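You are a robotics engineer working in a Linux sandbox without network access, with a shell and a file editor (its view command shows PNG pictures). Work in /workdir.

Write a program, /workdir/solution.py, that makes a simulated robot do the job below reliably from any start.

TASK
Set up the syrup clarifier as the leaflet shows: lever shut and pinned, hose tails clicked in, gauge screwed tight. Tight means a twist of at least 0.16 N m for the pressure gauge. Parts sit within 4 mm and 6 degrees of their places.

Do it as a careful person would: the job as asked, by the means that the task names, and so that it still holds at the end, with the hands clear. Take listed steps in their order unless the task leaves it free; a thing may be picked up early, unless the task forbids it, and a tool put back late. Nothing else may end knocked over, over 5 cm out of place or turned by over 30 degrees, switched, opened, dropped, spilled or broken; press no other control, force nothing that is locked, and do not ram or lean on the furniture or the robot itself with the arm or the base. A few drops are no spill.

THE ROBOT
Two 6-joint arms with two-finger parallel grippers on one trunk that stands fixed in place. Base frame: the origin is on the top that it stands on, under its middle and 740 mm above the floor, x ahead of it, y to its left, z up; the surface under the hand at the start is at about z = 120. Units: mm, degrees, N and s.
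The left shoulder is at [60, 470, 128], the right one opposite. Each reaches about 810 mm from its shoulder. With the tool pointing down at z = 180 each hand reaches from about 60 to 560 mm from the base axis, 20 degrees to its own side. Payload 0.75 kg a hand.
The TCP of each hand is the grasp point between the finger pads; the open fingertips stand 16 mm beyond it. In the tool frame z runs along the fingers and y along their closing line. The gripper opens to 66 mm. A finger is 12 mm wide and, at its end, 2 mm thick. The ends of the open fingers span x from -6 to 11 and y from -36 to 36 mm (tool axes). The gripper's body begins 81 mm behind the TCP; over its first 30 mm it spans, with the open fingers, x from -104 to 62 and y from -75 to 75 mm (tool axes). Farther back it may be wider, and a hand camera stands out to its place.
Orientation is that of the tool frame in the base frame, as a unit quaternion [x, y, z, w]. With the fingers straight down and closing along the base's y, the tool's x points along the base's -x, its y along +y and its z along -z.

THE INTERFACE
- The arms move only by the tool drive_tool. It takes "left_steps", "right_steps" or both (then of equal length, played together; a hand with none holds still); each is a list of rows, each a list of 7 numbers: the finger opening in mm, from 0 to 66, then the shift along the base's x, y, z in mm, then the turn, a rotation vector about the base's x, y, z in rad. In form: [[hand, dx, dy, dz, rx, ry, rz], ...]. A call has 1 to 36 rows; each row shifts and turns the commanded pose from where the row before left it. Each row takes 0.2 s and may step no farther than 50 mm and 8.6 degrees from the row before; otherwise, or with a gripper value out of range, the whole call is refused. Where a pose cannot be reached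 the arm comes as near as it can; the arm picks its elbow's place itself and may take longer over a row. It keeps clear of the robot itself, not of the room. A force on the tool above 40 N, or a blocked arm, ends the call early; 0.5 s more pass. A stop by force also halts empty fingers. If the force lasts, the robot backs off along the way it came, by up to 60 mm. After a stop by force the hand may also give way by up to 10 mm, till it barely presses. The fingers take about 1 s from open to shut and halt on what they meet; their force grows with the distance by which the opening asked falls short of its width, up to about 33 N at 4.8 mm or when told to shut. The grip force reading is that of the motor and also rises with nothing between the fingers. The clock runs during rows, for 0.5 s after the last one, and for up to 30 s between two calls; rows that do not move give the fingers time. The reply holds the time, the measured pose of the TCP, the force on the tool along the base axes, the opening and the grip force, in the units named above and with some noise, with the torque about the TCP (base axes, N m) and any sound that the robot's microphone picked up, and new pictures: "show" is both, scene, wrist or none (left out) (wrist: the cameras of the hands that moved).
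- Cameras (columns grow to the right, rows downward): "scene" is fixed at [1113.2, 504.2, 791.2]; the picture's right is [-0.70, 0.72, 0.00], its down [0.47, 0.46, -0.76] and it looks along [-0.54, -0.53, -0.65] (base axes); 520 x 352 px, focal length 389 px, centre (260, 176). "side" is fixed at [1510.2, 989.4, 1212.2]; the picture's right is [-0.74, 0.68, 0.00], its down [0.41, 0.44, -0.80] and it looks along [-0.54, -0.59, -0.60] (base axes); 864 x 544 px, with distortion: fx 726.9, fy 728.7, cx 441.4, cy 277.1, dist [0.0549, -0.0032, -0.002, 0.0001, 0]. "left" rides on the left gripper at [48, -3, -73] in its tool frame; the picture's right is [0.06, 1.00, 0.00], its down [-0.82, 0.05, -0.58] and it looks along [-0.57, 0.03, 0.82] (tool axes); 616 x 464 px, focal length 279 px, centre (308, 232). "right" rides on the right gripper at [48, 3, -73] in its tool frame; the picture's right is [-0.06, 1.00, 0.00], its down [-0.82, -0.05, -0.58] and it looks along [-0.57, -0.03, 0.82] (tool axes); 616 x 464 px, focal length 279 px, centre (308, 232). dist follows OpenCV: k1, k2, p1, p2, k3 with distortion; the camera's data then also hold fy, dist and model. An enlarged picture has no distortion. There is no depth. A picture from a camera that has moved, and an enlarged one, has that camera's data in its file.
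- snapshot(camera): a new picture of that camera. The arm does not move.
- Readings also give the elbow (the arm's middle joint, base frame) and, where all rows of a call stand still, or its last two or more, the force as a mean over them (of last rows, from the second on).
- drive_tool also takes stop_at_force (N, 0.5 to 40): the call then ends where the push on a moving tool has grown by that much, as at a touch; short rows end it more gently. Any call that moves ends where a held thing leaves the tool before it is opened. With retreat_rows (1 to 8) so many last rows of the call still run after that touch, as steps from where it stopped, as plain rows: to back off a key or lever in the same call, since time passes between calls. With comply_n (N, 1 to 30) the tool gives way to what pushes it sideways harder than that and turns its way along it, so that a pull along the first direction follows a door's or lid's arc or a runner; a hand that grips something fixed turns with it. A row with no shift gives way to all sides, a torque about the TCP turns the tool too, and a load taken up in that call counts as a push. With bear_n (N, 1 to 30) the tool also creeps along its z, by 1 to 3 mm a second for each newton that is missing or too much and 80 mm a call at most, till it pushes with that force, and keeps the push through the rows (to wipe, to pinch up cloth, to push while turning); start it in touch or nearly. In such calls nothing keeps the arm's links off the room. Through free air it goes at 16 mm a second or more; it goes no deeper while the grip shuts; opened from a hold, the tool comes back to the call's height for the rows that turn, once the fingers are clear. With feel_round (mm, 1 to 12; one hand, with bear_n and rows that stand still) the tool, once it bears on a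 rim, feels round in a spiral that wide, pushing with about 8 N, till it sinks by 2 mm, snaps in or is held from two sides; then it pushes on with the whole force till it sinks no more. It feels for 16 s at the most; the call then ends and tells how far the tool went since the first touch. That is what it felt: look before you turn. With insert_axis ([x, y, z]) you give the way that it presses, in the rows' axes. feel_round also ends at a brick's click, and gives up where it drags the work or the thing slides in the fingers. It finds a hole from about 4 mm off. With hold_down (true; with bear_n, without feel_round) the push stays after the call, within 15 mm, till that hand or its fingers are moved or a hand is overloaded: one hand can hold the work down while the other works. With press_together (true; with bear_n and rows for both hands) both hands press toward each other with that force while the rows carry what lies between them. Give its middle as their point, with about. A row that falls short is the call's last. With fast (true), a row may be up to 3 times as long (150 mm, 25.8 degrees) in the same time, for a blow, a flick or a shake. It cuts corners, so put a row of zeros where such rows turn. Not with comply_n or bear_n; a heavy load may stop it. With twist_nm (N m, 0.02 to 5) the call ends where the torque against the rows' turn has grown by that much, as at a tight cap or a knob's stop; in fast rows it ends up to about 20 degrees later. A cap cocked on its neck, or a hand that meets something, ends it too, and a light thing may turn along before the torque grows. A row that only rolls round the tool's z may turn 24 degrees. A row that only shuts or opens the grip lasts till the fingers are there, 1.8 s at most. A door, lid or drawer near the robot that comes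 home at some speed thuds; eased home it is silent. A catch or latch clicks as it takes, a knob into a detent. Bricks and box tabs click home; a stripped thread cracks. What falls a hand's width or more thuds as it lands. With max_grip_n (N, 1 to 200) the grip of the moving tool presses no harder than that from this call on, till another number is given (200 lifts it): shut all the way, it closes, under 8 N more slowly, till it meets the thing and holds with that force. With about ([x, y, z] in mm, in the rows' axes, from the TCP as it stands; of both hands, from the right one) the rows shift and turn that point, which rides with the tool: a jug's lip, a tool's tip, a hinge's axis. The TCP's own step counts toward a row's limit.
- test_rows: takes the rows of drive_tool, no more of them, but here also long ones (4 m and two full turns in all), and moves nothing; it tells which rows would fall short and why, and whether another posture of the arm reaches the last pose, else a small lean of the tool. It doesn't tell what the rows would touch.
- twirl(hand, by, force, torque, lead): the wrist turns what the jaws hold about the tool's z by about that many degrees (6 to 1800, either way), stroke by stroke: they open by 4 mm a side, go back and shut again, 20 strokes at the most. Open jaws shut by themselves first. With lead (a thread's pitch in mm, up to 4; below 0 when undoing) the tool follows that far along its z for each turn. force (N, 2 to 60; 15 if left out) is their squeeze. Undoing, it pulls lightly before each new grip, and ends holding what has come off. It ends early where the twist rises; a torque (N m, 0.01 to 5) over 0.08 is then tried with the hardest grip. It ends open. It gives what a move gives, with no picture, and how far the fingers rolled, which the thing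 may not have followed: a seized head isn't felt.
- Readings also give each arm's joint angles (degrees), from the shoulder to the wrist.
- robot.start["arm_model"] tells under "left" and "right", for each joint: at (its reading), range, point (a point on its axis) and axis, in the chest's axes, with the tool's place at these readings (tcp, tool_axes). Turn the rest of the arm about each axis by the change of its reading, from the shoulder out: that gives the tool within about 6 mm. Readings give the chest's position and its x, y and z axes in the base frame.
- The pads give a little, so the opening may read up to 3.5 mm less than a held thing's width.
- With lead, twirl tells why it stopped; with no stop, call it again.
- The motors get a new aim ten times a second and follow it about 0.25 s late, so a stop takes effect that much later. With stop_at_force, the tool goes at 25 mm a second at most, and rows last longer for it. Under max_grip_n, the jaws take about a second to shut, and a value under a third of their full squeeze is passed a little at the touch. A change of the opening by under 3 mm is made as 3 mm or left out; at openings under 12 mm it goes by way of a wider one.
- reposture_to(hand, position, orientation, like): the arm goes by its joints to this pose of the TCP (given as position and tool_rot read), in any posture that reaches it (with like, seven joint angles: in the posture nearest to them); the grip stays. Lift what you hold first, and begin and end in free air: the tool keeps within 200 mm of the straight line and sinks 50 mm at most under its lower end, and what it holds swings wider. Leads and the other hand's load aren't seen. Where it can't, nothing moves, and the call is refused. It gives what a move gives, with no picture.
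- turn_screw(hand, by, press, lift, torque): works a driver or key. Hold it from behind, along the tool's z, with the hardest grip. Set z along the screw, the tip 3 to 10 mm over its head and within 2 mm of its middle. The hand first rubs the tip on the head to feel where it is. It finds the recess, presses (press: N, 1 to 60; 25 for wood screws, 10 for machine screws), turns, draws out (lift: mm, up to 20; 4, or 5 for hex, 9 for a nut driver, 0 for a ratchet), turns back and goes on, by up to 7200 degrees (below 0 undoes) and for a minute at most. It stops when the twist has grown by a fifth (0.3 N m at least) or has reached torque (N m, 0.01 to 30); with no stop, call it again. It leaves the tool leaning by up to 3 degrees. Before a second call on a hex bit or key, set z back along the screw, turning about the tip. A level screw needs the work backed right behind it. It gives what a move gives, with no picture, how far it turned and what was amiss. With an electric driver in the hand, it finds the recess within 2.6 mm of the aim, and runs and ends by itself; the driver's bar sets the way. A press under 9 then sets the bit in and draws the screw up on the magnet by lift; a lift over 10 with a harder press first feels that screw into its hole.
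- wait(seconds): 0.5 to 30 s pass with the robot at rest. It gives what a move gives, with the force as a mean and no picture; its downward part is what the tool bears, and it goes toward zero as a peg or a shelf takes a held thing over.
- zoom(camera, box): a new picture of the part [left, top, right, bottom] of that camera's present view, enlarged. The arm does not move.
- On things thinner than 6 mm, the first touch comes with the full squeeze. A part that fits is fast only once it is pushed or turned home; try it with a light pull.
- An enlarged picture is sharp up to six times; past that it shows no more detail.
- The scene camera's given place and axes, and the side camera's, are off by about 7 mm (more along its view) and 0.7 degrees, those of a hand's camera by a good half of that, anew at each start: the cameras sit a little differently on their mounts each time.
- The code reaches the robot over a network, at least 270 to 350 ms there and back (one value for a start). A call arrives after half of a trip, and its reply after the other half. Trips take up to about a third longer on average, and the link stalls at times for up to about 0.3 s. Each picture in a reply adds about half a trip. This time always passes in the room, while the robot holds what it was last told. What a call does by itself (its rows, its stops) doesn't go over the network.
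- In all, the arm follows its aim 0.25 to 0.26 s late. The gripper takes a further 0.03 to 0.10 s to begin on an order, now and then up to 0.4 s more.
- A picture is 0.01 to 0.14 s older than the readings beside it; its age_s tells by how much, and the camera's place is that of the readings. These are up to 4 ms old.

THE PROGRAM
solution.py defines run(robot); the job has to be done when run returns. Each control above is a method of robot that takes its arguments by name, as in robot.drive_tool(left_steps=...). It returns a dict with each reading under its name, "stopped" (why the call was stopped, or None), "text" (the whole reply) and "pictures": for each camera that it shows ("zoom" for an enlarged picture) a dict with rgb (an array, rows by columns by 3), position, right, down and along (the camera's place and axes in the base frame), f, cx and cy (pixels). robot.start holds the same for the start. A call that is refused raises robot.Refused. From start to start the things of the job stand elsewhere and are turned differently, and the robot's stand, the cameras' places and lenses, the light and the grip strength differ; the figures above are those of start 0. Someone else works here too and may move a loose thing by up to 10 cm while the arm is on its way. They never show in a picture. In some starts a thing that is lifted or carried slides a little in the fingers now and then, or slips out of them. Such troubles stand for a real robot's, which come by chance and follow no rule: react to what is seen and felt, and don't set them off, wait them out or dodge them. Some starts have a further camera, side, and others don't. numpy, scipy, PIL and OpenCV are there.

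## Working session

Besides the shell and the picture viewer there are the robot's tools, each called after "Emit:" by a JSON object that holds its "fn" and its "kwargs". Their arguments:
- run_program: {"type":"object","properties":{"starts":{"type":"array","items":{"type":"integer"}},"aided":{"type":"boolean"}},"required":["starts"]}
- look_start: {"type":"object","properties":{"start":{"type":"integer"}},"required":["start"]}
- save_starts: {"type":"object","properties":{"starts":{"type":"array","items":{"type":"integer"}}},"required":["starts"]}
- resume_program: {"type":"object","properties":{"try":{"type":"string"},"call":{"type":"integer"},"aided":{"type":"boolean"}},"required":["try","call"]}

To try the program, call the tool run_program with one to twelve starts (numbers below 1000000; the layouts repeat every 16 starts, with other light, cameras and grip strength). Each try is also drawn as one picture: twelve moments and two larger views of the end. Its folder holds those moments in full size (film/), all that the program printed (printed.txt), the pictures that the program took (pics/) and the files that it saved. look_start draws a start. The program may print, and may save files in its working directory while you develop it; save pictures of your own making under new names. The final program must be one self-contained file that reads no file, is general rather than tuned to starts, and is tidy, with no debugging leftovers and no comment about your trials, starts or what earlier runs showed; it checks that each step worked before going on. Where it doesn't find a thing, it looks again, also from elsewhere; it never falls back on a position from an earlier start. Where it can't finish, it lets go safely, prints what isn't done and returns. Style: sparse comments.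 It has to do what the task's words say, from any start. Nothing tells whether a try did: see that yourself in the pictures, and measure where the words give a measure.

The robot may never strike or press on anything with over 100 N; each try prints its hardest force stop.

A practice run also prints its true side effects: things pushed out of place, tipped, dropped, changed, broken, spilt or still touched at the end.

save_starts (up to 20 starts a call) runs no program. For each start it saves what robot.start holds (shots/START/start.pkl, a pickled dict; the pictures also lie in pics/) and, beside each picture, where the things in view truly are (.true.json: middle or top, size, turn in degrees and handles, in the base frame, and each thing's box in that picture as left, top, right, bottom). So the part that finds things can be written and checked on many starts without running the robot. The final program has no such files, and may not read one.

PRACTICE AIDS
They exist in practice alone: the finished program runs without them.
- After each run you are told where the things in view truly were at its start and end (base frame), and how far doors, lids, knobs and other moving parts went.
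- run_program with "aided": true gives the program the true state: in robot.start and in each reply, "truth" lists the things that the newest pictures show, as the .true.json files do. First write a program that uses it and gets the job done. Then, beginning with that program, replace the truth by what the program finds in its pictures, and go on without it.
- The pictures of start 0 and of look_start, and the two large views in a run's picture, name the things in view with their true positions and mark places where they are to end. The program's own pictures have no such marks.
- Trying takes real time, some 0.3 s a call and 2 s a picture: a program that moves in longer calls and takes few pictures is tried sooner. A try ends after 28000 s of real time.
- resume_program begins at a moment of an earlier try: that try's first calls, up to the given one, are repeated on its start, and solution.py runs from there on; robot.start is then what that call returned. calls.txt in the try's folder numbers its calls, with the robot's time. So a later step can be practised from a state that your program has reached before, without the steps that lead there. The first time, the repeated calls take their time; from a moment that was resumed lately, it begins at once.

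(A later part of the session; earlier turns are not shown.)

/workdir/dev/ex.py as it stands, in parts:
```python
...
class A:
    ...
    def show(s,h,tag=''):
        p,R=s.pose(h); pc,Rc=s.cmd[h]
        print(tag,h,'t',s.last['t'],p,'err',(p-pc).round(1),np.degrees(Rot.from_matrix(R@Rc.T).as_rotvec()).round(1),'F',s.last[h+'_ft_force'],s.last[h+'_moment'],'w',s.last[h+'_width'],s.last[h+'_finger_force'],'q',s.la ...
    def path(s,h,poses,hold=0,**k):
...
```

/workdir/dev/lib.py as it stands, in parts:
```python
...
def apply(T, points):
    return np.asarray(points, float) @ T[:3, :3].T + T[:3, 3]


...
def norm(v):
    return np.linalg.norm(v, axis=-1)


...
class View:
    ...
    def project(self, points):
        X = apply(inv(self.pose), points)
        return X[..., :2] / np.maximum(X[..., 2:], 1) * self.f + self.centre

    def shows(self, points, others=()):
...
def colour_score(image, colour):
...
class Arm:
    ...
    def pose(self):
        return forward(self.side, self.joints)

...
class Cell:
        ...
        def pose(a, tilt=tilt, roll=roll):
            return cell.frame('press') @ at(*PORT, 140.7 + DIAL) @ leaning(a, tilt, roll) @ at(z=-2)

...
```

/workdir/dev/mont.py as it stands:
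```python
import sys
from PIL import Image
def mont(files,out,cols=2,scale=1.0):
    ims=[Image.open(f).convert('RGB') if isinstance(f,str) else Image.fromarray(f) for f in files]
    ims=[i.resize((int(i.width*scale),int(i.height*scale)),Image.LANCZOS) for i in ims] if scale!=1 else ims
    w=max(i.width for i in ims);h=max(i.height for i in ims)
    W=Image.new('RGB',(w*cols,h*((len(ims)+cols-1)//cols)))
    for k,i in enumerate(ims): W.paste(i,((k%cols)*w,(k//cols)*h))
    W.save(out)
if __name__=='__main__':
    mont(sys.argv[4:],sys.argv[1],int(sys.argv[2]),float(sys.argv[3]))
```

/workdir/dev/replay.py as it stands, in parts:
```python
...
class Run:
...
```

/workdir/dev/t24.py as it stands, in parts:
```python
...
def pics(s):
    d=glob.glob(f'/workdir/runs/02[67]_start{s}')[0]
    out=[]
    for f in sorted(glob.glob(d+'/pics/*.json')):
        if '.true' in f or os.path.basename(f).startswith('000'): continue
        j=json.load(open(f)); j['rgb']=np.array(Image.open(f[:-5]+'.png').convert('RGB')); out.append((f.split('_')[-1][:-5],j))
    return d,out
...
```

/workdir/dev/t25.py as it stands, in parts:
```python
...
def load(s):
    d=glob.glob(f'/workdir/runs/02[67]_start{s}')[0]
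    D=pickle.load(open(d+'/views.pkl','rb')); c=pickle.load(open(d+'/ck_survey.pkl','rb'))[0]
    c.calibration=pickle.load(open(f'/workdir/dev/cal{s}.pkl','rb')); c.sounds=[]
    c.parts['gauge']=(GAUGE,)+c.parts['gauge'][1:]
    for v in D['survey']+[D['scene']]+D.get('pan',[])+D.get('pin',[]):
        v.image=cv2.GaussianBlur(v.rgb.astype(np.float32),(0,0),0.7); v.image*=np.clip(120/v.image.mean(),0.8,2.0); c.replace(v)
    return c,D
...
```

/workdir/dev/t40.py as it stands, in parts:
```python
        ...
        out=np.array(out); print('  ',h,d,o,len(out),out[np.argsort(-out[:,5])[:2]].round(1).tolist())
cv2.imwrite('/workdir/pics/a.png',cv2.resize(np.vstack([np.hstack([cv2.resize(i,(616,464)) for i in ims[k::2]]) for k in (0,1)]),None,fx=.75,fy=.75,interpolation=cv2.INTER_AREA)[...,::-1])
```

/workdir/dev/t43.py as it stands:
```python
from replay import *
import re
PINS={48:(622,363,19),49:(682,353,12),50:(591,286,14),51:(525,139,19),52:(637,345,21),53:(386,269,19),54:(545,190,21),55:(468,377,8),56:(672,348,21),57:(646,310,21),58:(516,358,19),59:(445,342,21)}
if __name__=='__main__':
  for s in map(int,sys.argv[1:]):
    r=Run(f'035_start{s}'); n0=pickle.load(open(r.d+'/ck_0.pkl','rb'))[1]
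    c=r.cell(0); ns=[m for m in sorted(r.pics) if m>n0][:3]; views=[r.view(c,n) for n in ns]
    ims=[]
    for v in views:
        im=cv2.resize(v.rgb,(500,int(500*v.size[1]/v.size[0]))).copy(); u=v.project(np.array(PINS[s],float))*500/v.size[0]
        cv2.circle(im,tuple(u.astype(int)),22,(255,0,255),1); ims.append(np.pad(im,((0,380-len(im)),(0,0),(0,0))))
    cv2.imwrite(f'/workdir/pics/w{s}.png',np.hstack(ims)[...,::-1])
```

```bash
cd /workdir/dev; cat > t45.py <<'E'
from t43 import *
S=pickle.load(open('/tmp/pinseta.pkl','rb'))+pickle.load(open('/tmp/pinsetb.pkl','rb'))
def feats(U,views,others):
    piece=[p for p in PIN.pieces if p.colour][-1]; cs=np.r_[piece.low,piece.high]; m=cs.mean(0); o=[]
    for v in views:
        P=apply(U,m+0.55*(cs-m)); ok=v.shows(P,others)
        if ok.sum()<10: o.append('   hidden          '); continue
        col=cv2.remap(v.image,v.project(P[ok])[None].astype(np.float32),None,cv2.INTER_LINEAR)[0]
        u=v.project(apply(U,m)); r=v.f/norm(apply(U,m)-v.pose[:3,3])*15
        a=np.arange(24)*np.pi/12; ring=cv2.remap(v.image,(u+r*np.c_[np.cos(a),np.sin(a)])[None].astype(np.float32),None,cv2.INTER_LINEAR,borderMode=cv2.BORDER_REPLICATE)[0]
        med=np.median(col,0)
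        o.append(f'{med[0]:3.0f} {med[1]:3.0f} {med[2]:3.0f} r{np.percentile(ring[:,1],30)/med[1]:4.1f} c{colour_score(col,"black").mean():.2f}')
    return o
seen=set()
for s,n,U,share,views,others in sorted(S,key=lambda e:-e[3]):
    p=apply(U,PIN.middle); key=(s,n,tuple((p/6).round()))
    if key in seen or share<0.33: continue
    seen.add(key)
    print(s,n,f'{share:.2f}',p.round(),'TRUE' if norm(p-PINS[s])<22 else '    ',*feats(U,views,others),sep=' | ')
E
python3 t45.py
```

```text
56 | 55 | 0.90 | [664. 353.  20.] | TRUE |  45  46  48 r 3.0 c0.80 |  59  58  56 r 2.2 c0.87
56 | 557 | 0.89 | [665. 352.  20.] | TRUE |  46  48  49 r 2.9 c0.81 |  55  54  53 r 2.6 c0.88
57 | 58 | 0.82 | [647. 305.  22.] | TRUE |  35  35  35 r 4.1 c0.78 |  49  51  52 r 2.5 c0.94
54 | 87 | 0.80 | [546. 184.  21.] | TRUE |  45  42  44 r 2.5 c0.92 |  41  38  40 r 2.2 c0.91
59 | 56 | 0.79 | [446. 339.  21.] | TRUE |  43  43  42 r 1.6 c0.78 |  69  73  72 r 0.9 c0.84
59 | 523 | 0.77 | [447. 338.  22.] | TRUE |  40  42  40 r 1.9 c0.78 |  69  75  74 r 1.0 c0.82
53 | 56 | 0.77 | [388. 265.  18.] | TRUE |  77  77  77 r 1.9 c0.74 |  74  73  73 r 2.1 c0.77
54 | 55 | 0.77 | [546. 183.  21.] | TRUE |  40  36  37 r 2.2 c0.98 |  42  38  40 r 2.2 c0.90
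53 | 508 | 0.76 | [389. 265.  18.] | TRUE |  71  71  72 r 1.9 c0.80 |  77  77  77 r 1.9 c0.72
51 | 48 | 0.74 | [527. 140.  20.] | TRUE |  75  75  71 r 1.7 c0.79 |  59  58  56 r 2.3 c0.88
55 | 1119 | 0.73 | [466. 381.   8.] | TRUE |  86  87  86 r 1.0 c0.57 |  53  53  50 r 2.0 c0.75
50 | 57 | 0.73 | [601. 286.  14.] | TRUE |  35  36  36 r 2.8 c0.96 |  42  42  41 r 2.9 c0.84
51 | 80 | 0.71 | [527. 140.  19.] | TRUE |  71  71  68 r 1.7 c0.83 |  58  58  55 r 2.4 c0.87
57 | 549 | 0.70 | [648. 304.  22.] | TRUE |  36  39  40 r 3.9 c0.84 |  52  54  55 r 2.3 c0.89
50 | 554 | 0.70 | [602. 285.  14.] | TRUE |  41  41  40 r 3.0 c0.96 |  39  40  38 r 2.9 c0.80
51 | 569 | 0.70 | [617. 431.   7.] |      |  93  93  86 r 1.3 c0.46 |  84  79  74 r 1.4 c0.53
50 | 578 | 0.69 | [564. 474.   8.] |      |  92  93  90 r 1.2 c0.46 | 104 105  99 r 1.1 c0.31
54 | 554 | 0.69 | [529. 525.   9.] |      | 106  98 100 r 1.0 c0.27 | 105  96  96 r 1.1 c0.25
55 | 59 | 0.68 | [466. 381.   8.] | TRUE |  87  86  85 r 1.0 c0.55 |  57  56  55 r 1.8 c0.69
52 | 95 | 0.68 | [646. 346.  21.] | TRUE |  40  40  38 r 1.4 c0.87 |  64  62  62 r 1.2 c0.93
58 | 525 | 0.67 | [513. 359.  21.] | TRUE |  60  61  61 r 1.2 c0.74 |  30  31  30 r 2.6 c0.90
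58 | 550 | 0.66 | [550. 401.   9.] |      |  95  96  96 r 1.2 c0.44 |  93  92  92 r 1.3 c0.49
58 | 53 | 0.61 | [513. 359.  19.] | TRUE |  62  61  62 r 1.2 c0.72 |  67  67  68 r 1.0 c0.81
49 | 718 | 0.60 | [357. 143.  48.] |      | 220 215 212 r 0.6 c0.08 | 218 210 208 r 0.6 c0.08
49 | 718 | 0.54 | [513.  22.  54.] |      | 158 133 117 r 1.0 c0.00 | 157 132 115 r 1.0 c0.00
49 | 106 | 0.54 | [607. 121.  12.] |      | 126 123 122 r 0.5 c0.31 | 120 114 116 r 0.6 c0.30
55 | 59 | 0.54 | [588. 199.  30.] |      | 166 156 151 r 0.7 c0.00 | 185 169 164 r 0.3 c0.00
52 | 54 | 0.51 | [539.  87.   6.] |      |  89  89  93 r 0.6 c0.35 |  85  81  84 r 0.6 c0.46
52 | 54 | 0.50 | [541.  94.  11.] |      |  85  84  90 r 0.7 c0.43 |  82  79  84 r 0.7 c0.50
54 | 554 | 0.48 | [687. 368.  20.] |      | 133 121  90 r 0.6 c0.13 |    hidden          
49 | 106 | 0.47 | [526. -16.   9.] |      | 143 144 152 r 0.6 c0.00 |  76  72  75 r 1.1 c0.74
49 | 718 | 0.46 | [493.  73.  12.] |      | 128 129 127 r 0.5 c0.12 | 130 132 136 r 0.4 c0.13
50 | 57 | 0.45 | [600. 285.  13.] | TRUE |  34  35  34 r 2.8 c0.95 |  39  40  40 r 3.0 c0.84
52 | 54 | 0.42 | [563.  99.  17.] |      |  94  97 103 r 0.7 c0.30 |  91  94 100 r 0.8 c0.38
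52 | 85 | 0.42 | [567.  68.  10.] |      | 198 184 182 r 0.5 c0.00 | 380 381 381 r 0.2 c0.00
55 | 55 | 0.41 | [594. 141.  11.] |      | 168 163 162 r 0.8 c0.05 | 131 130 127 r 1.0 c0.09
58 | 525 | 0.40 | [473. 151.  13.] |      |  76  90  79 r 0.9 c0.54 |  86 105  91 r 1.1 c0.36
49 | 106 | 0.38 | [521. -18.  12.] |      | 155 153 159 r 0.6 c0.00 | 106 104 109 r 0.8 c0.22
49 | 732 | 0.38 | [323.  79.  13.] |      |    hidden           |    hidden          
59 | 56 | 0.37 | [445. 375.  36.] |      |  99 118 121 r 0.7 c0.43 | 140 162 170 r 0.6 c0.18
54 | 554 | 0.36 | [721. 386.  16.] |      |  68  42  33 r 0.9 c0.87 |    hidden          
49 | 56 | 0.36 | [454. 253.  33.] |      |  81  90  95 r 1.0 c0.46 | 208 207 220 r 0.6 c0.02
55 | 1119 | 0.36 | [448. 368.  12.] | TRUE |  69  81  72 r 1.0 c0.58 |  81  99  87 r 1.0 c0.40
51 | 48 | 0.36 | [594. 102.  28.] |      | 137 131 129 r 0.7 c0.03 | 144 134 128 r 0.7 c0.00
49 | 102 | 0.35 | [473. 362.  56.] |      | 169 182 193 r 0.6 c0.00 | 144 165 180 r 0.5 c0.02
54 | 87 | 0.35 | [530. 109.  11.] |      |    hidden           |    hidden          
59 | 523 | 0.35 | [445. 374.  38.] |      |  99 120 120 r 0.7 c0.42 | 160 191 210 r 0.6 c0.11
53 | 56 | 0.34 | [498. 257.  24.] |      | 118 122 128 r 0.6 c0.00 | 124 133 139 r 0.8 c0.01
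53 | 508 | 0.34 | [420. 130.  13.] |      |  73  79  74 r 0.9 c0.45 |    hidden          
49 | 732 | 0.33 | [363.  97.  17.] |      |    hidden           |    hidden          
54 | 55 | 0.33 | [445. 149.  13.] |      |  72  71  64 r 0.6 c0.84 |  81  83  80 r 0.8 c0.63
```

```bash
cd /workdir; sed -n '/^DONE 2/,$p' runs/035_start52/trace.txt | grep -v "travel\|anchored"| sed 's/np.float32//g; s/array//g' | head -60 | cut -c1-200; ls runs/035_start52/*.png | tr '\n' ' '; python3 - <<'E'
import pickle,sys
import numpy as np
sys.path.insert(0,'/workdir/dev')
L=pickle.load(open('/workdir/runs/035_start52/log.pkl','rb'))
for e in L:
    if 140<e['n']<175: r=e['r']; print(e['n'],r['t'],r['left_position'],r['left_width'],r['left_finger_force'],r['left_ft_force'],r.get('heard'))
E
```

```text
DONE 2 bringing the press within reach 135 371.2
CHECKPOINT 2 call 135 t 371.2
  tabs [0.6476190476190476, 0.4346153846153846] [0.6714776632302405, 0.6352201257861635]
seek pan 0.67 [418.96 392.31  22.23] 121.98 0.35
plan pan 0.76 tilts 60.05 60.0 grip [  6.93 -76.7   31.  ] [-0.87  0.   -0.5 ] to [528.59  28.58   5.2 ]
refit pan 0.68 [ 1.57  0.37  0.02  0.48 -0.68 -0.48]
take pan 2.3 2.6 [ 0.7  -0.31  0.43  0.08  0.36  0.27]
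refit pan 0.78 [ 1.52 -0.37 -0.08 -0.29 -0.36  1.11]
observe press left False 3.95 0.92 [ 0.43  0.04 -0.08 -0.   -0.01  0.2 ]
refit pan 0.71 [-1.66 -0.42  0.31  0.05  1.37 -0.72]
observe press left False 4.89 0.89 [ 1.43 -0.81 -1.09  0.09 -0.13  0.98]
observe press left True 6.15 0.0 [-19.93 -10.14   7.07  -0.46   0.86  -5.92]
observe press scene True 8.66 0.83 [-1.66  1.04 -0.85 -0.13 -0.21 -0.91]
observe press left False 4.35 0.0 [0. 0. 0. 0. 0. 0.]
observe press left True 4.35 0.0 [-18.86 -10.17   7.51  -0.45   0.88  -4.12]
observe press scene True 7.77 0.83 [ 0.35 -0.21  0.09 -0.12 -0.28 -0.11]
refit pan 0.84 [-3.38  0.35 -0.9   0.16 -0.11  0.16]
     lower [3.77 3.1  9.58] 5.69 [-0.5  3.3 -0.4]
     lower [4.21 1.98 7.83] 7.48 [3.4 0.9 0.6]
     lower [4.18 1.73 7.21] 8.03 [3.3 2.7 1.4]
observe press left False 3.27 0.55 [-0.64  0.98  0.93  0.06 -0.06  0.7 ]
observe press left True 3.27 0.55 [-0.61  0.99  0.96  0.08 -0.07  0.7 ]
observe press left False 3.2 0.55 [ 0.01  0.05  0.63  0.03 -0.06 -0.  ]
observe press left True 3.2 0.55 [ 0.04  0.05  0.66  0.04 -0.08 -0.01]
refit pan 0.16 [ 0.19 -1.05 -0.17 -0.53  0.11  0.53]
refit pan 0.32 [16.25 -8.25 -5.56 -1.11 -1.33  7.15]
TROUBLE sliding the drip pan in Trouble('the pan is not where it should be') 168 
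observe press scene True 7.01 0.83 [ 0.82  0.75 -0.4  -0.09 -0.2  -0.17]
observe rack scene True 7.19 0.8 [-0.03 -1.31  1.88 -0.05  0.07  0.12]
observe tray scene True 7.22 0.87 [ 0.77  0.27 -2.5  -0.38 -0.01 -0.22]
  tabs [0.11785714285714285, 0.1956521739130435] [0.3638376383763838, 0.3877874702616971]
seek pan 0.0 [574.68  80.98  26.05] 122.68 5.27
pan guess 0.66 [606.59 308.57  -0.16]
pan guess 0.39 [716.45 215.85   7.05]
observe tray left False 3.37 0.79 [-1.62  1.    0.48 -0.09 -0.22  0.25]
observe tray left False 2.65 0.9 [-0.4  -0.36  0.63 -0.12 -0.22  0.11]
  tabs [0.2543859649122807, 0.0] [0.3853503184713376, 0.42996108949416345]
seek pan 0.0 [598.88 309.06  19.79] 89.68 1.67
observe tray left False 3.05 1.0 [ 0.17  0.56 -0.35  0.07 -0.05  0.  ]
observe tray left False 2.42 0.78 [ 0.25  0.26 -0.07 -0.05 -0.06  0.01]
  tabs [0.044444444444444446, 0.05277777777777778] [0.170083523158694, 0.17147310989867498]
seek pan 0.0 [712.28 211.89  23.74] -179.59 6.56
pan guess 0.72 [328.91 180.05   9.9 ]
TROUBLE sliding the drip pan in Trouble('the left hand finds no place to look from') 198 
observe press scene True 6.97 0.81 [-0.12  0.25 -0.56 -0.06 -0.19  0.01]
observe rack scene True 7.22 0.79 [ 1.02 -0.67  1.79 -0.04  0.01 -0.02]
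observe tray scene True 7.2 0.89 [ 0.5   0.   -2.01 -0.35 -0.04 -0.12]
pan guess 0.64 [606.84 308.16   0.8 ]
pan guess 0.39 [716.41 220.04   7.75]
observe tray left False 3.12 0.83 [-1.    0.49  0.16 -0.1  -0.16  0.18]
observe tray left False 2.59 0.95 [-0.42  0.17  0.37 -0.01 -0.12  0.14]
  tabs [0.029411764705882353, 0.03669724770642202] [0.3377659574468085, 0.3789004457652303]
seek pan 0.0 [612.32 308.98  21.53] -89.6 1.56
observe tray left False 2.93 1.0 [ 0.22  0.24 -0.3   0.03 -0.04  0.02]
observe tray left False 2.37 0.76 [ 0.42  0.02 -0.04 -0.06 -0.08  0.02]
  tabs [0.06666666666666667, 0.1839080459770115] [0.17421335379892555, 0.18001651527663087]
seek pan 0.0 [698.67 236.08  43.6 ] -179.37 10.07
pan guess 0.44 [493.24 226.17  -0.71]
pan guess 0.33 [493.23 266.22  -0.91]
pan guess 0.32 [629.75 308.34   1.27]
runs/035_start52/film.png runs/035_start52/missingpan168.png runs/035_start52/seekpan139.png runs/035_start52/seekpan178.png runs/035_start52/seekpan188.png runs/035_start52/seekpan192.png runs/035_start52/seekpan214.png runs/035_start52/seekpan218.png runs/035_start52/seekpan234.png runs/035_start52/seekpan238.png runs/035_start52/seekpan242.png runs/035_start52/seekpan257.png runs/035_start52/seekpan261.png runs/035_start52/seekpan282.png runs/035_start52/seekpan286.png runs/035_start52/seekpan302.png runs/035_start52/seekpan306.png runs/035_start52/seekpan310.png runs/035_start52/seekpan325.png runs/035_start52/seekpan329.png runs/035_start52/seekpan345.png runs/035_start52/seekpan349.png runs/035_start52/seekpan353.png runs/035_start52/seekpan64.png runs/035_start52/seekpin54.png runs/035_start52/seekpin85.png runs/035_start52/seekpin95.png runs/035_start52/takepan141.png runs/035_start52/takepan66.png runs/035_start52/takepin97.png 142 393.3 [443.6, 457.3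, 48.9] 12.9 0.1 [-1.2, -1.8, 1.2] None
143 394.9 [454.3, 441.8, 38.6] 12.9 0.0 [-2.5, -0.9, 2.0] None
144 395.9 [455.2, 439.4, 38.5] 12.9 0.0 [3.9, 0.7, -3.2] None
145 396.9 [452.9, 438.4, 39.3] 12.9 0.1 [3.8, 1.5, -2.6] None
146 398.7 [462.5, 421.7, 28.6] 12.9 0.1 [-3.5, -1.2, 2.1] None
147 400.2 [463.3, 421.8, 28.0] 2.3 33.2 [-3.6, -0.6, 1.5] None
148 402.4 [462.1, 421.5, 58.0] 2.3 32.7 [1.4, -0.2, -3.8] None
150 408.0 [645.6, 121.0, 140.6] 2.3 32.8 [-6.7, 2.4, -0.6] None
152 412.4 [643.9, 122.8, 41.6] 2.3 32.8 [0.3, 0.3, 0.6] None
156 419.6 [621.9, 78.2, 34.1] 2.3 33.3 [-6.5, 2.7, -0.5] None
157 420.7 [622.4, 76.7, 33.1] 2.3 33.2 [-6.4, 3.5, 0.9] None
158 421.8 [622.8, 76.6, 30.5] 2.3 32.9 [11.8, -2.1, -3.8] None
159 422.8 [622.4, 75.8, 34.0] 2.3 32.5 [7.4, -1.6, -4.8] None
160 423.8 [622.4, 75.4, 34.9] 2.3 33.2 [7.9, -0.6, -3.7] None
161 425.2 [622.3, 74.2, 36.3] 2.3 32.8 [-0.5, 3.3, -0.4] None
162 426.6 [622.5, 73.4, 34.3] 2.3 33.3 [3.4, 0.9, 0.6] None
163 427.6 [622.4, 73.3, 33.6] 2.3 33.3 [3.3, 2.7, 1.4] None
164 430.8 [613.5, 93.3, 42.1] 2.3 32.8 [21.8, 0.6, -1.9] None
165 432.2 [609.0, 88.4, 41.7] 14.4 6.9 [17.5, 1.8, -1.5] None
166 434.9 [593.1, 126.6, 62.0] 12.5 0.1 [5.7, -3.6, -2.5] None
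167 438.5 [590.0, 175.0, 145.4] 65.7 0.1 [-5.6, 3.3, -1.1] None
169 443.6 [590.0, 178.9, 143.9] 65.7 0.1 [8.1, -4.2, 1.1] None
170 448.4 [294.0, 490.0, 287.4] 65.7 0.0 [3.3, -0.1, 2.5] None
171 449.9 [293.7, 490.0, 287.2] 65.7 0.2 [3.8, 0.3, 3.0] None
```

```bash
cd /workdir/dev; cat > show.py <<'E'
from replay import *
# show.py run out cols scale n1 n2 ...
r=Run(sys.argv[1]); ims=[]; w=int(616*float(sys.argv[3])); h=int(464*float(sys.argv[3])); cols=int(sys.argv[2])
ns=[]
for a in sys.argv[4:]:
    if '-' in a: x,y=map(int,a.split('-')); ns+=[n for n in sorted(r.pics) if x<=n<=y]
    else: ns.append(int(a))
for n in ns:
    im=cv2.imread(r.pics[n][0][1]); im=cv2.resize(im,(w,int(w*im.shape[0]/im.shape[1])),interpolation=cv2.INTER_AREA); im=np.pad(im,((0,max(0,h-len(im))),(0,0),(0,0)))[:h].copy()
    cv2.putText(im,str(n),(5,22),0,0.7,(0,255,255),2); ims.append(im)
while len(ims)%cols: ims.append(ims[0]*0)
cv2.imwrite('/workdir/pics/a.png',np.vstack([np.hstack(ims[i:i+cols]) for i in range(0,len(ims),cols)])); print(ns)
E
python3 show.py 035_start52 3 0.8 149-178
```

```text
[149, 151, 153, 154, 155, 168, 172, 173, 174, 176, 178]
```

View /workdir/pics/a.png

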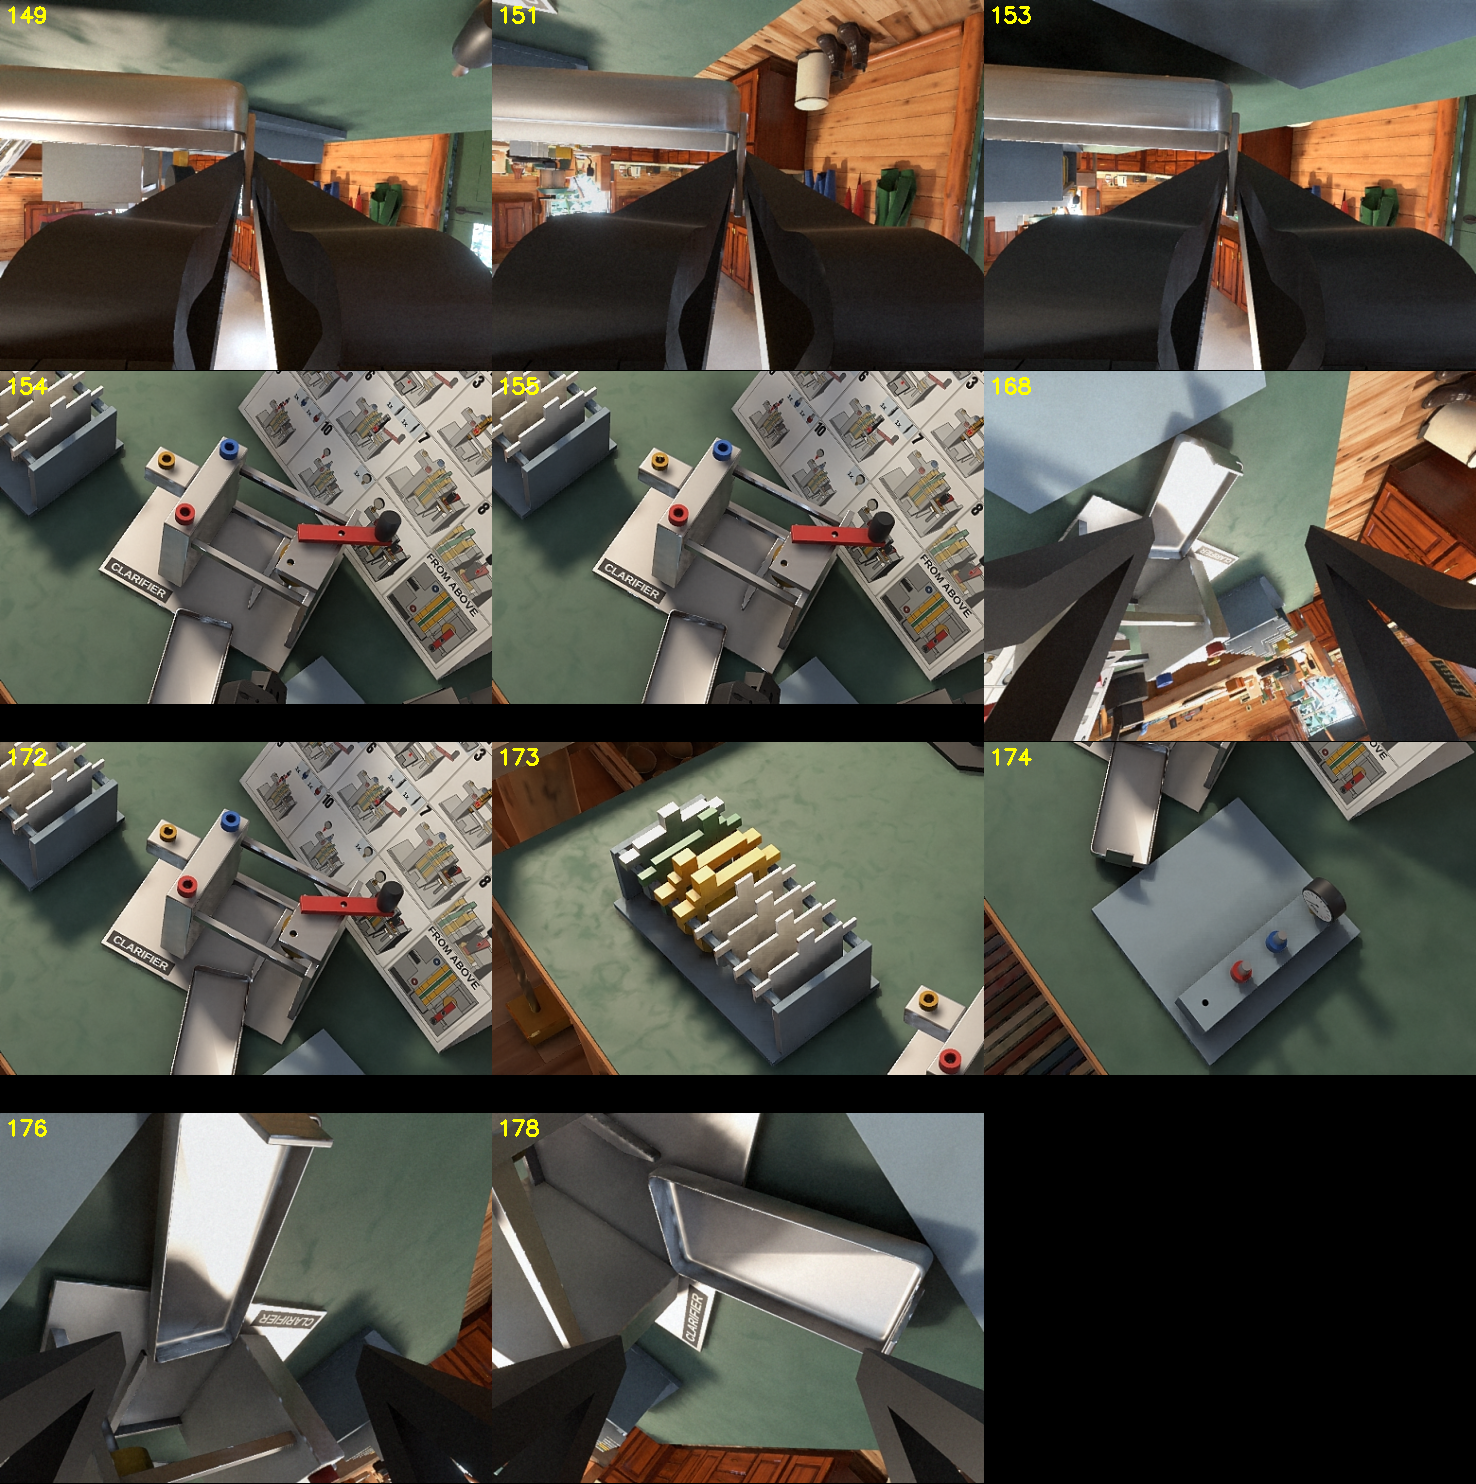

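```bash
cd /workdir; sed -n '/^DONE 6/,$p' runs/035_start50/trace.txt | grep -v "travel\|anchored"| sed 's/np.float32//g; s/array//g' | head -150 | cut -c1-150
```

```text
DONE 6 pinning the lever 654 1334.1
CHECKPOINT 6 call 654 t 1334.1
plan red 0.38 tilts 50.0 50.0 grip [ 6.84 -1.21 18.89] [-0.75  0.13 -0.64] to [492.71 -21.34 142.  ]
plan red 0.38 tilts 50.0 50.0 grip [ 6.84 -1.21 18.89] [-0.75  0.13 -0.64] to [492.71 -21.34 142.  ]
observe tray left True 6.46 0.85 [-0.29 -0.02 -0.29 -0.03  0.24  0.24]
refit red 0.87 [ 0.04  0.05 -0.07 -0.05  0.15  0.  ]
take red 17.5 19 [0.86 0.29 1.37 0.23 0.23 0.15]
observe press right False 3.96 0.63 [ 0.56 -0.67 -0.97  0.03 -0.07  0.65]
   seat left 0.51 [ 1.51 -2.36  0.28 -0.13 -0.01  0.99]
   seat right 0.52 [-1.32  2.26  0.31  0.07  0.39 -0.2 ]
refit red 0.28 [ 0.95 -0.25 -0.77  0.21  0.37 -0.09]
refit red 0.49 [ 0.94 -0.28 -2.27  0.48 -1.16  0.98]
   seat left 0.49 [ 2.79 -1.81  0.83 -0.07 -0.22  0.56]
   seat right 0.48 [-0.84  2.21  0.27  0.09  0.3  -0.14]
refit red 0.67 [ 0.3  -0.54  0.79 -0.73  1.06  0.11]
  tip [-1.19 -0.56  5.19] 1.73
   seat left 0.52 [ 2.93 -1.91  0.79 -0.08 -0.22  0.5 ]
   seat right 0.49 [-1.1   2.24  0.47  0.08  0.34 -0.18]
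refit red 0.59 [ 0.47 -0.13 -0.56 -0.54 -0.28 -0.22]
  tip [-0.62 -1.66  2.34] 0.64
   seat left 0.5 [ 2.02 -2.09  0.36 -0.13 -0.06  0.8 ]
   seat right 0.47 [-1.26  2.1   0.51  0.06  0.32 -0.13]
refit red 0.49 [-0.47 -0.18  0.17  1.1   0.4   0.08]
refit red 0.54 [-1.71  0.35 -0.2   0.21  0.27 -0.93]
  tip [-2.74  0.65  4.15] 1.31
   seat left 0.51 [ 2.64 -1.93  0.77 -0.02 -0.19  0.51]
   seat right 0.45 [-0.47  1.73  0.08  0.11  0.23 -0.02]
refit red 0.49 [-0.42  0.48  0.63 -0.48  0.41  0.09]
refit red 0.48 [-0.11  0.01  0.    0.03  0.15  0.18]
  tip [-1.22  0.32  5.65] 1.11
   seat left 0.51 [ 2.86 -2.13  0.86 -0.04 -0.24  0.5 ]
   seat right 0.47 [-1.19  2.2   0.53  0.09  0.29 -0.15]
refit red 0.5 [ 0.12  0.38 -0.48  0.11 -0.2  -0.07]
refit red 0.51 [-0.02  0.06 -0.    0.11  0.01 -0.17]
  tip [0.14 0.45 0.63] 0.5
     lower [ 0.2  -0.97 11.45] -0.15 [ 2.1 -0.7  3. ]
     lower [ 0.82 -1.13 11.31] 2.56 [ 2.3 -1.2  4.1]
     lower [ 1.21 -1.59 10.02] 4.13 [ 3.1 -3.3  3.9]
   seat left 0.49 [ 2.65 -2.22  0.46 -0.13 -0.29  0.82]
   seat right 0.46 [-1.1   2.12  0.48  0.04  0.27 -0.19]
refit red 0.45 [-0.23  0.32  0.74 -0.34  0.72  0.03]
refit red 0.51 [-0.75  0.33  0.25  0.78  3.04  0.5 ]
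   seat left 0.46 [ 2.52 -2.03  1.14 -0.08 -0.14  0.54]
   seat right 0.47 [-0.76  2.03  0.19  0.04  0.27 -0.15]
refit red 0.5 [ 0.64 -0.89 -0.62  0.23  0.12  0.03]
  tip [-0.32 -1.43  2.34] 0.21
   seat left 0.48 [ 2.28 -1.88  0.65 -0.01 -0.17  0.49]
   seat right 0.48 [-1.1   2.07  0.31  0.03  0.32 -0.15]
refit red 0.5 [ 0.19  0.23 -0.02 -0.02  0.41  0.03]
  tip [ 0.55 -0.01  2.42] 0.35
     lower [-0.32  1.02 14.26] 1.03 [ 2.  -1.3  1.4]
     lower [-0.37  0.35 12.63] 2.2 [ 0.8 -0.4  1.8]
     lower [ 0.12  0.07 12.27] 4.63 [-3.1  1.9  2.4]
   seat left 0.42 [ 2.36 -1.52  1.28  0.08 -0.07  0.14]
   seat right 0.48 [-0.98  2.12  0.24  0.1   0.32 -0.15]
refit red 0.62 [ 1.13 -0.66  0.34 -0.43 -0.58  0.26]
   seat left 0.47 [ 1.16 -3.77  0.21 -0.08 -0.31  0.33]
   seat right 0.46 [-0.52  1.77 -0.03  0.05  0.23 -0.06]
refit red 0.52 [-1.56  0.3  -0.18 -0.22  0.23 -0.01]
  tip [1.05 1.92 4.87] 0.44
   seat left 0.49 [ 2.32 -1.83  1.1  -0.01 -0.19  0.57]
   seat right 0.48 [-0.6   1.91  0.    0.07  0.24 -0.09]
refit red 0.59 [ 0.53  0.32 -0.04  0.66  0.35  0.  ]
  tip [-1.71 -0.48  1.65] 0.53
   seat left 0.5 [ 2.54 -1.95  0.93 -0.07 -0.22  0.66]
   seat right 0.48 [-0.53  1.86  0.06  0.05  0.23 -0.13]
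refit red 0.61 [ 1.01 -0.88 -0.07 -0.58 -0.64  0.35]
  tip [1.11 0.09 4.67] 0.66
   seat left 0.48 [ 2.63 -2.02  1.04 -0.12 -0.3   0.71]
   seat right 0.48 [-0.95  2.12  0.33  0.05  0.29 -0.11]
refit red 0.59 [0.41 0.33 0.55 0.01 0.03 0.24]
  tip [0.47 1.39 4.07] 0.35
   seat left 0.49 [ 2.31 -1.74  0.84 -0.03 -0.13  0.48]
   seat right 0.45 [-0.7   2.15  0.16  0.07  0.21 -0.09]
refit red 0.56 [ 0.11 -0.06 -0.19  0.16  0.08 -0.11]
  tip [ 0.67 -0.34  2.27] 0.21
     lower [ 0.63  0.49 17.04] 4.8 [ 3.3 -3.8  1.1]
     lower [-0.57  1.23 12.53] 3.13 [ 3.2 -3.1  0.6]
     lower [-0.49  0.65 12.13] 5.51 [-2.9  2.6  0.4]
TROUBLE clicking the red tail in Trouble('the red does not go into its seat') 753 
     lower [-0.72  2.52 41.35] 3.01 [-0.2  1.1  1.3]
     lower [ 0.65  3.39 34.47] 3.74 [0.6 0.6 2.3]
     lower [ 0.76  3.22 27.1 ] 4.05 [0.6 0.8 1.4]
     lower [-0.08  2.86 18.08] 2.76 [ 0.7 -0.2  1.6]
     lower [-0.22  2.84 10.91] 3.23 [0.9 0.3 1.9]
     lower [0.22 3.59 3.58] 3.57 [ 0.8 -0.3  1. ]
observe press scene True 7.13 0.7 [ 0.91 -0.02 -0.1  -0.26 -0.03  0.01]
observe rack scene True 7.45 0.55 [1.25 2.12 2.33 0.03 0.92 0.46]
find rack 0.97 [ 478. -292.  -84.]
observe rack scene True 10.05 0.52 [-2.46  1.37  0.41 -0.03 -0.29  0.98]
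find rack 0.95 [ 478. -290.   96.]
observe rack scene True 13.03 0.52 [ 0.53 -1.18  0.43  0.03  0.29  0.98]
TROUBLE clicking the red tail in Trouble('the rack is not to be seen') 771 
observe press scene True 7.09 0.7 [ 0.12  0.04 -0.24 -0.21 -0.05 -0.04]
observe rack scene True 18.54 0.52 [ 6.02 -0.76 -0.06  0.15 -0.38  0.66]
find rack 0.98 [ 478. -292.  -84.]
observe rack scene True 16.39 0.52 [-2.42  1.36  0.42 -0.05 -0.31  0.98]
find rack 0.95 [ 478. -290.   96.]
observe rack scene True 18.38 0.52 [ 0.54 -1.14  0.37  0.04  0.27  0.97]
TROUBLE clicking the red tail in Trouble('the rack is not to be seen') 776 
observe press scene True 7.09 0.71 [-0.41  0.2  -0.68 -0.19 -0.    0.07]
observe rack scene True 25.13 0.51 [ 1.73 -1.65  1.64  0.13  0.19  0.94]
find rack 0.97 [ 478. -292.  -84.]
observe rack scene True 20.89 0.53 [-2.72  1.35  0.43 -0.07 -0.26  0.96]
find rack 0.95 [ 478. -290.   96.]
observe rack scene True 22.49 0.53 [ 0.72 -1.14  0.41  0.07  0.25  0.96]
TROUBLE clicking the red tail in Trouble('the rack is not to be seen') 781 
observe press scene True 7.09 0.7 [ 0.01 -0.   -0.44 -0.19 -0.04 -0.03]
observe rack scene True 30.32 0.52 [ 6.55 -1.09  0.67  0.15 -0.39  0.65]
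find rack 0.97 [ 478. -292.  -84.]
observe rack scene True 24.58 0.53 [-2.68  1.34  0.45 -0.08 -0.28  0.97]
find rack 0.95 [ 478. -290.   96.]
observe rack scene True 25.96 0.52 [ 0.7  -1.13  0.44  0.08  0.27  0.97]
TROUBLE clicking the red tail in Trouble('the rack is not to be seen') 786 
observe press scene True 7.09 0.71 [-0.29  0.22 -0.61 -0.17 -0.01  0.04]
observe rack scene True 34.75 0.52 [ 6.55 -1.05  0.66  0.17 -0.4   0.65]
find rack 0.97 [ 478. -290.  -84.]
observe rack scene True 27.81 0.52 [-0.66  1.12  0.42 -0.08 -0.27  0.97]
find rack 0.96 [ 478. -290.   96.]
observe rack scene True 29.02 0.52 [ 0.67 -1.12  0.42  0.08  0.25  0.96]
TROUBLE clicking the red tail in Trouble('the rack is not to be seen') 791 
```

```bash
cd /workdir; ls runs/035_start50/red*png | head -8; python3 dev/mont.py pics/a.png 2 1.25 $(ls runs/035_start50/red*png | sed -n '1,2p;11,12p')
```

```text
runs/035_start50/red669left.png
runs/035_start50/red669right.png
runs/035_start50/red675left.png
runs/035_start50/red675right.png
runs/035_start50/red681left.png
runs/035_start50/red681right.png
runs/035_start50/red687left.png
runs/035_start50/red687right.png
```

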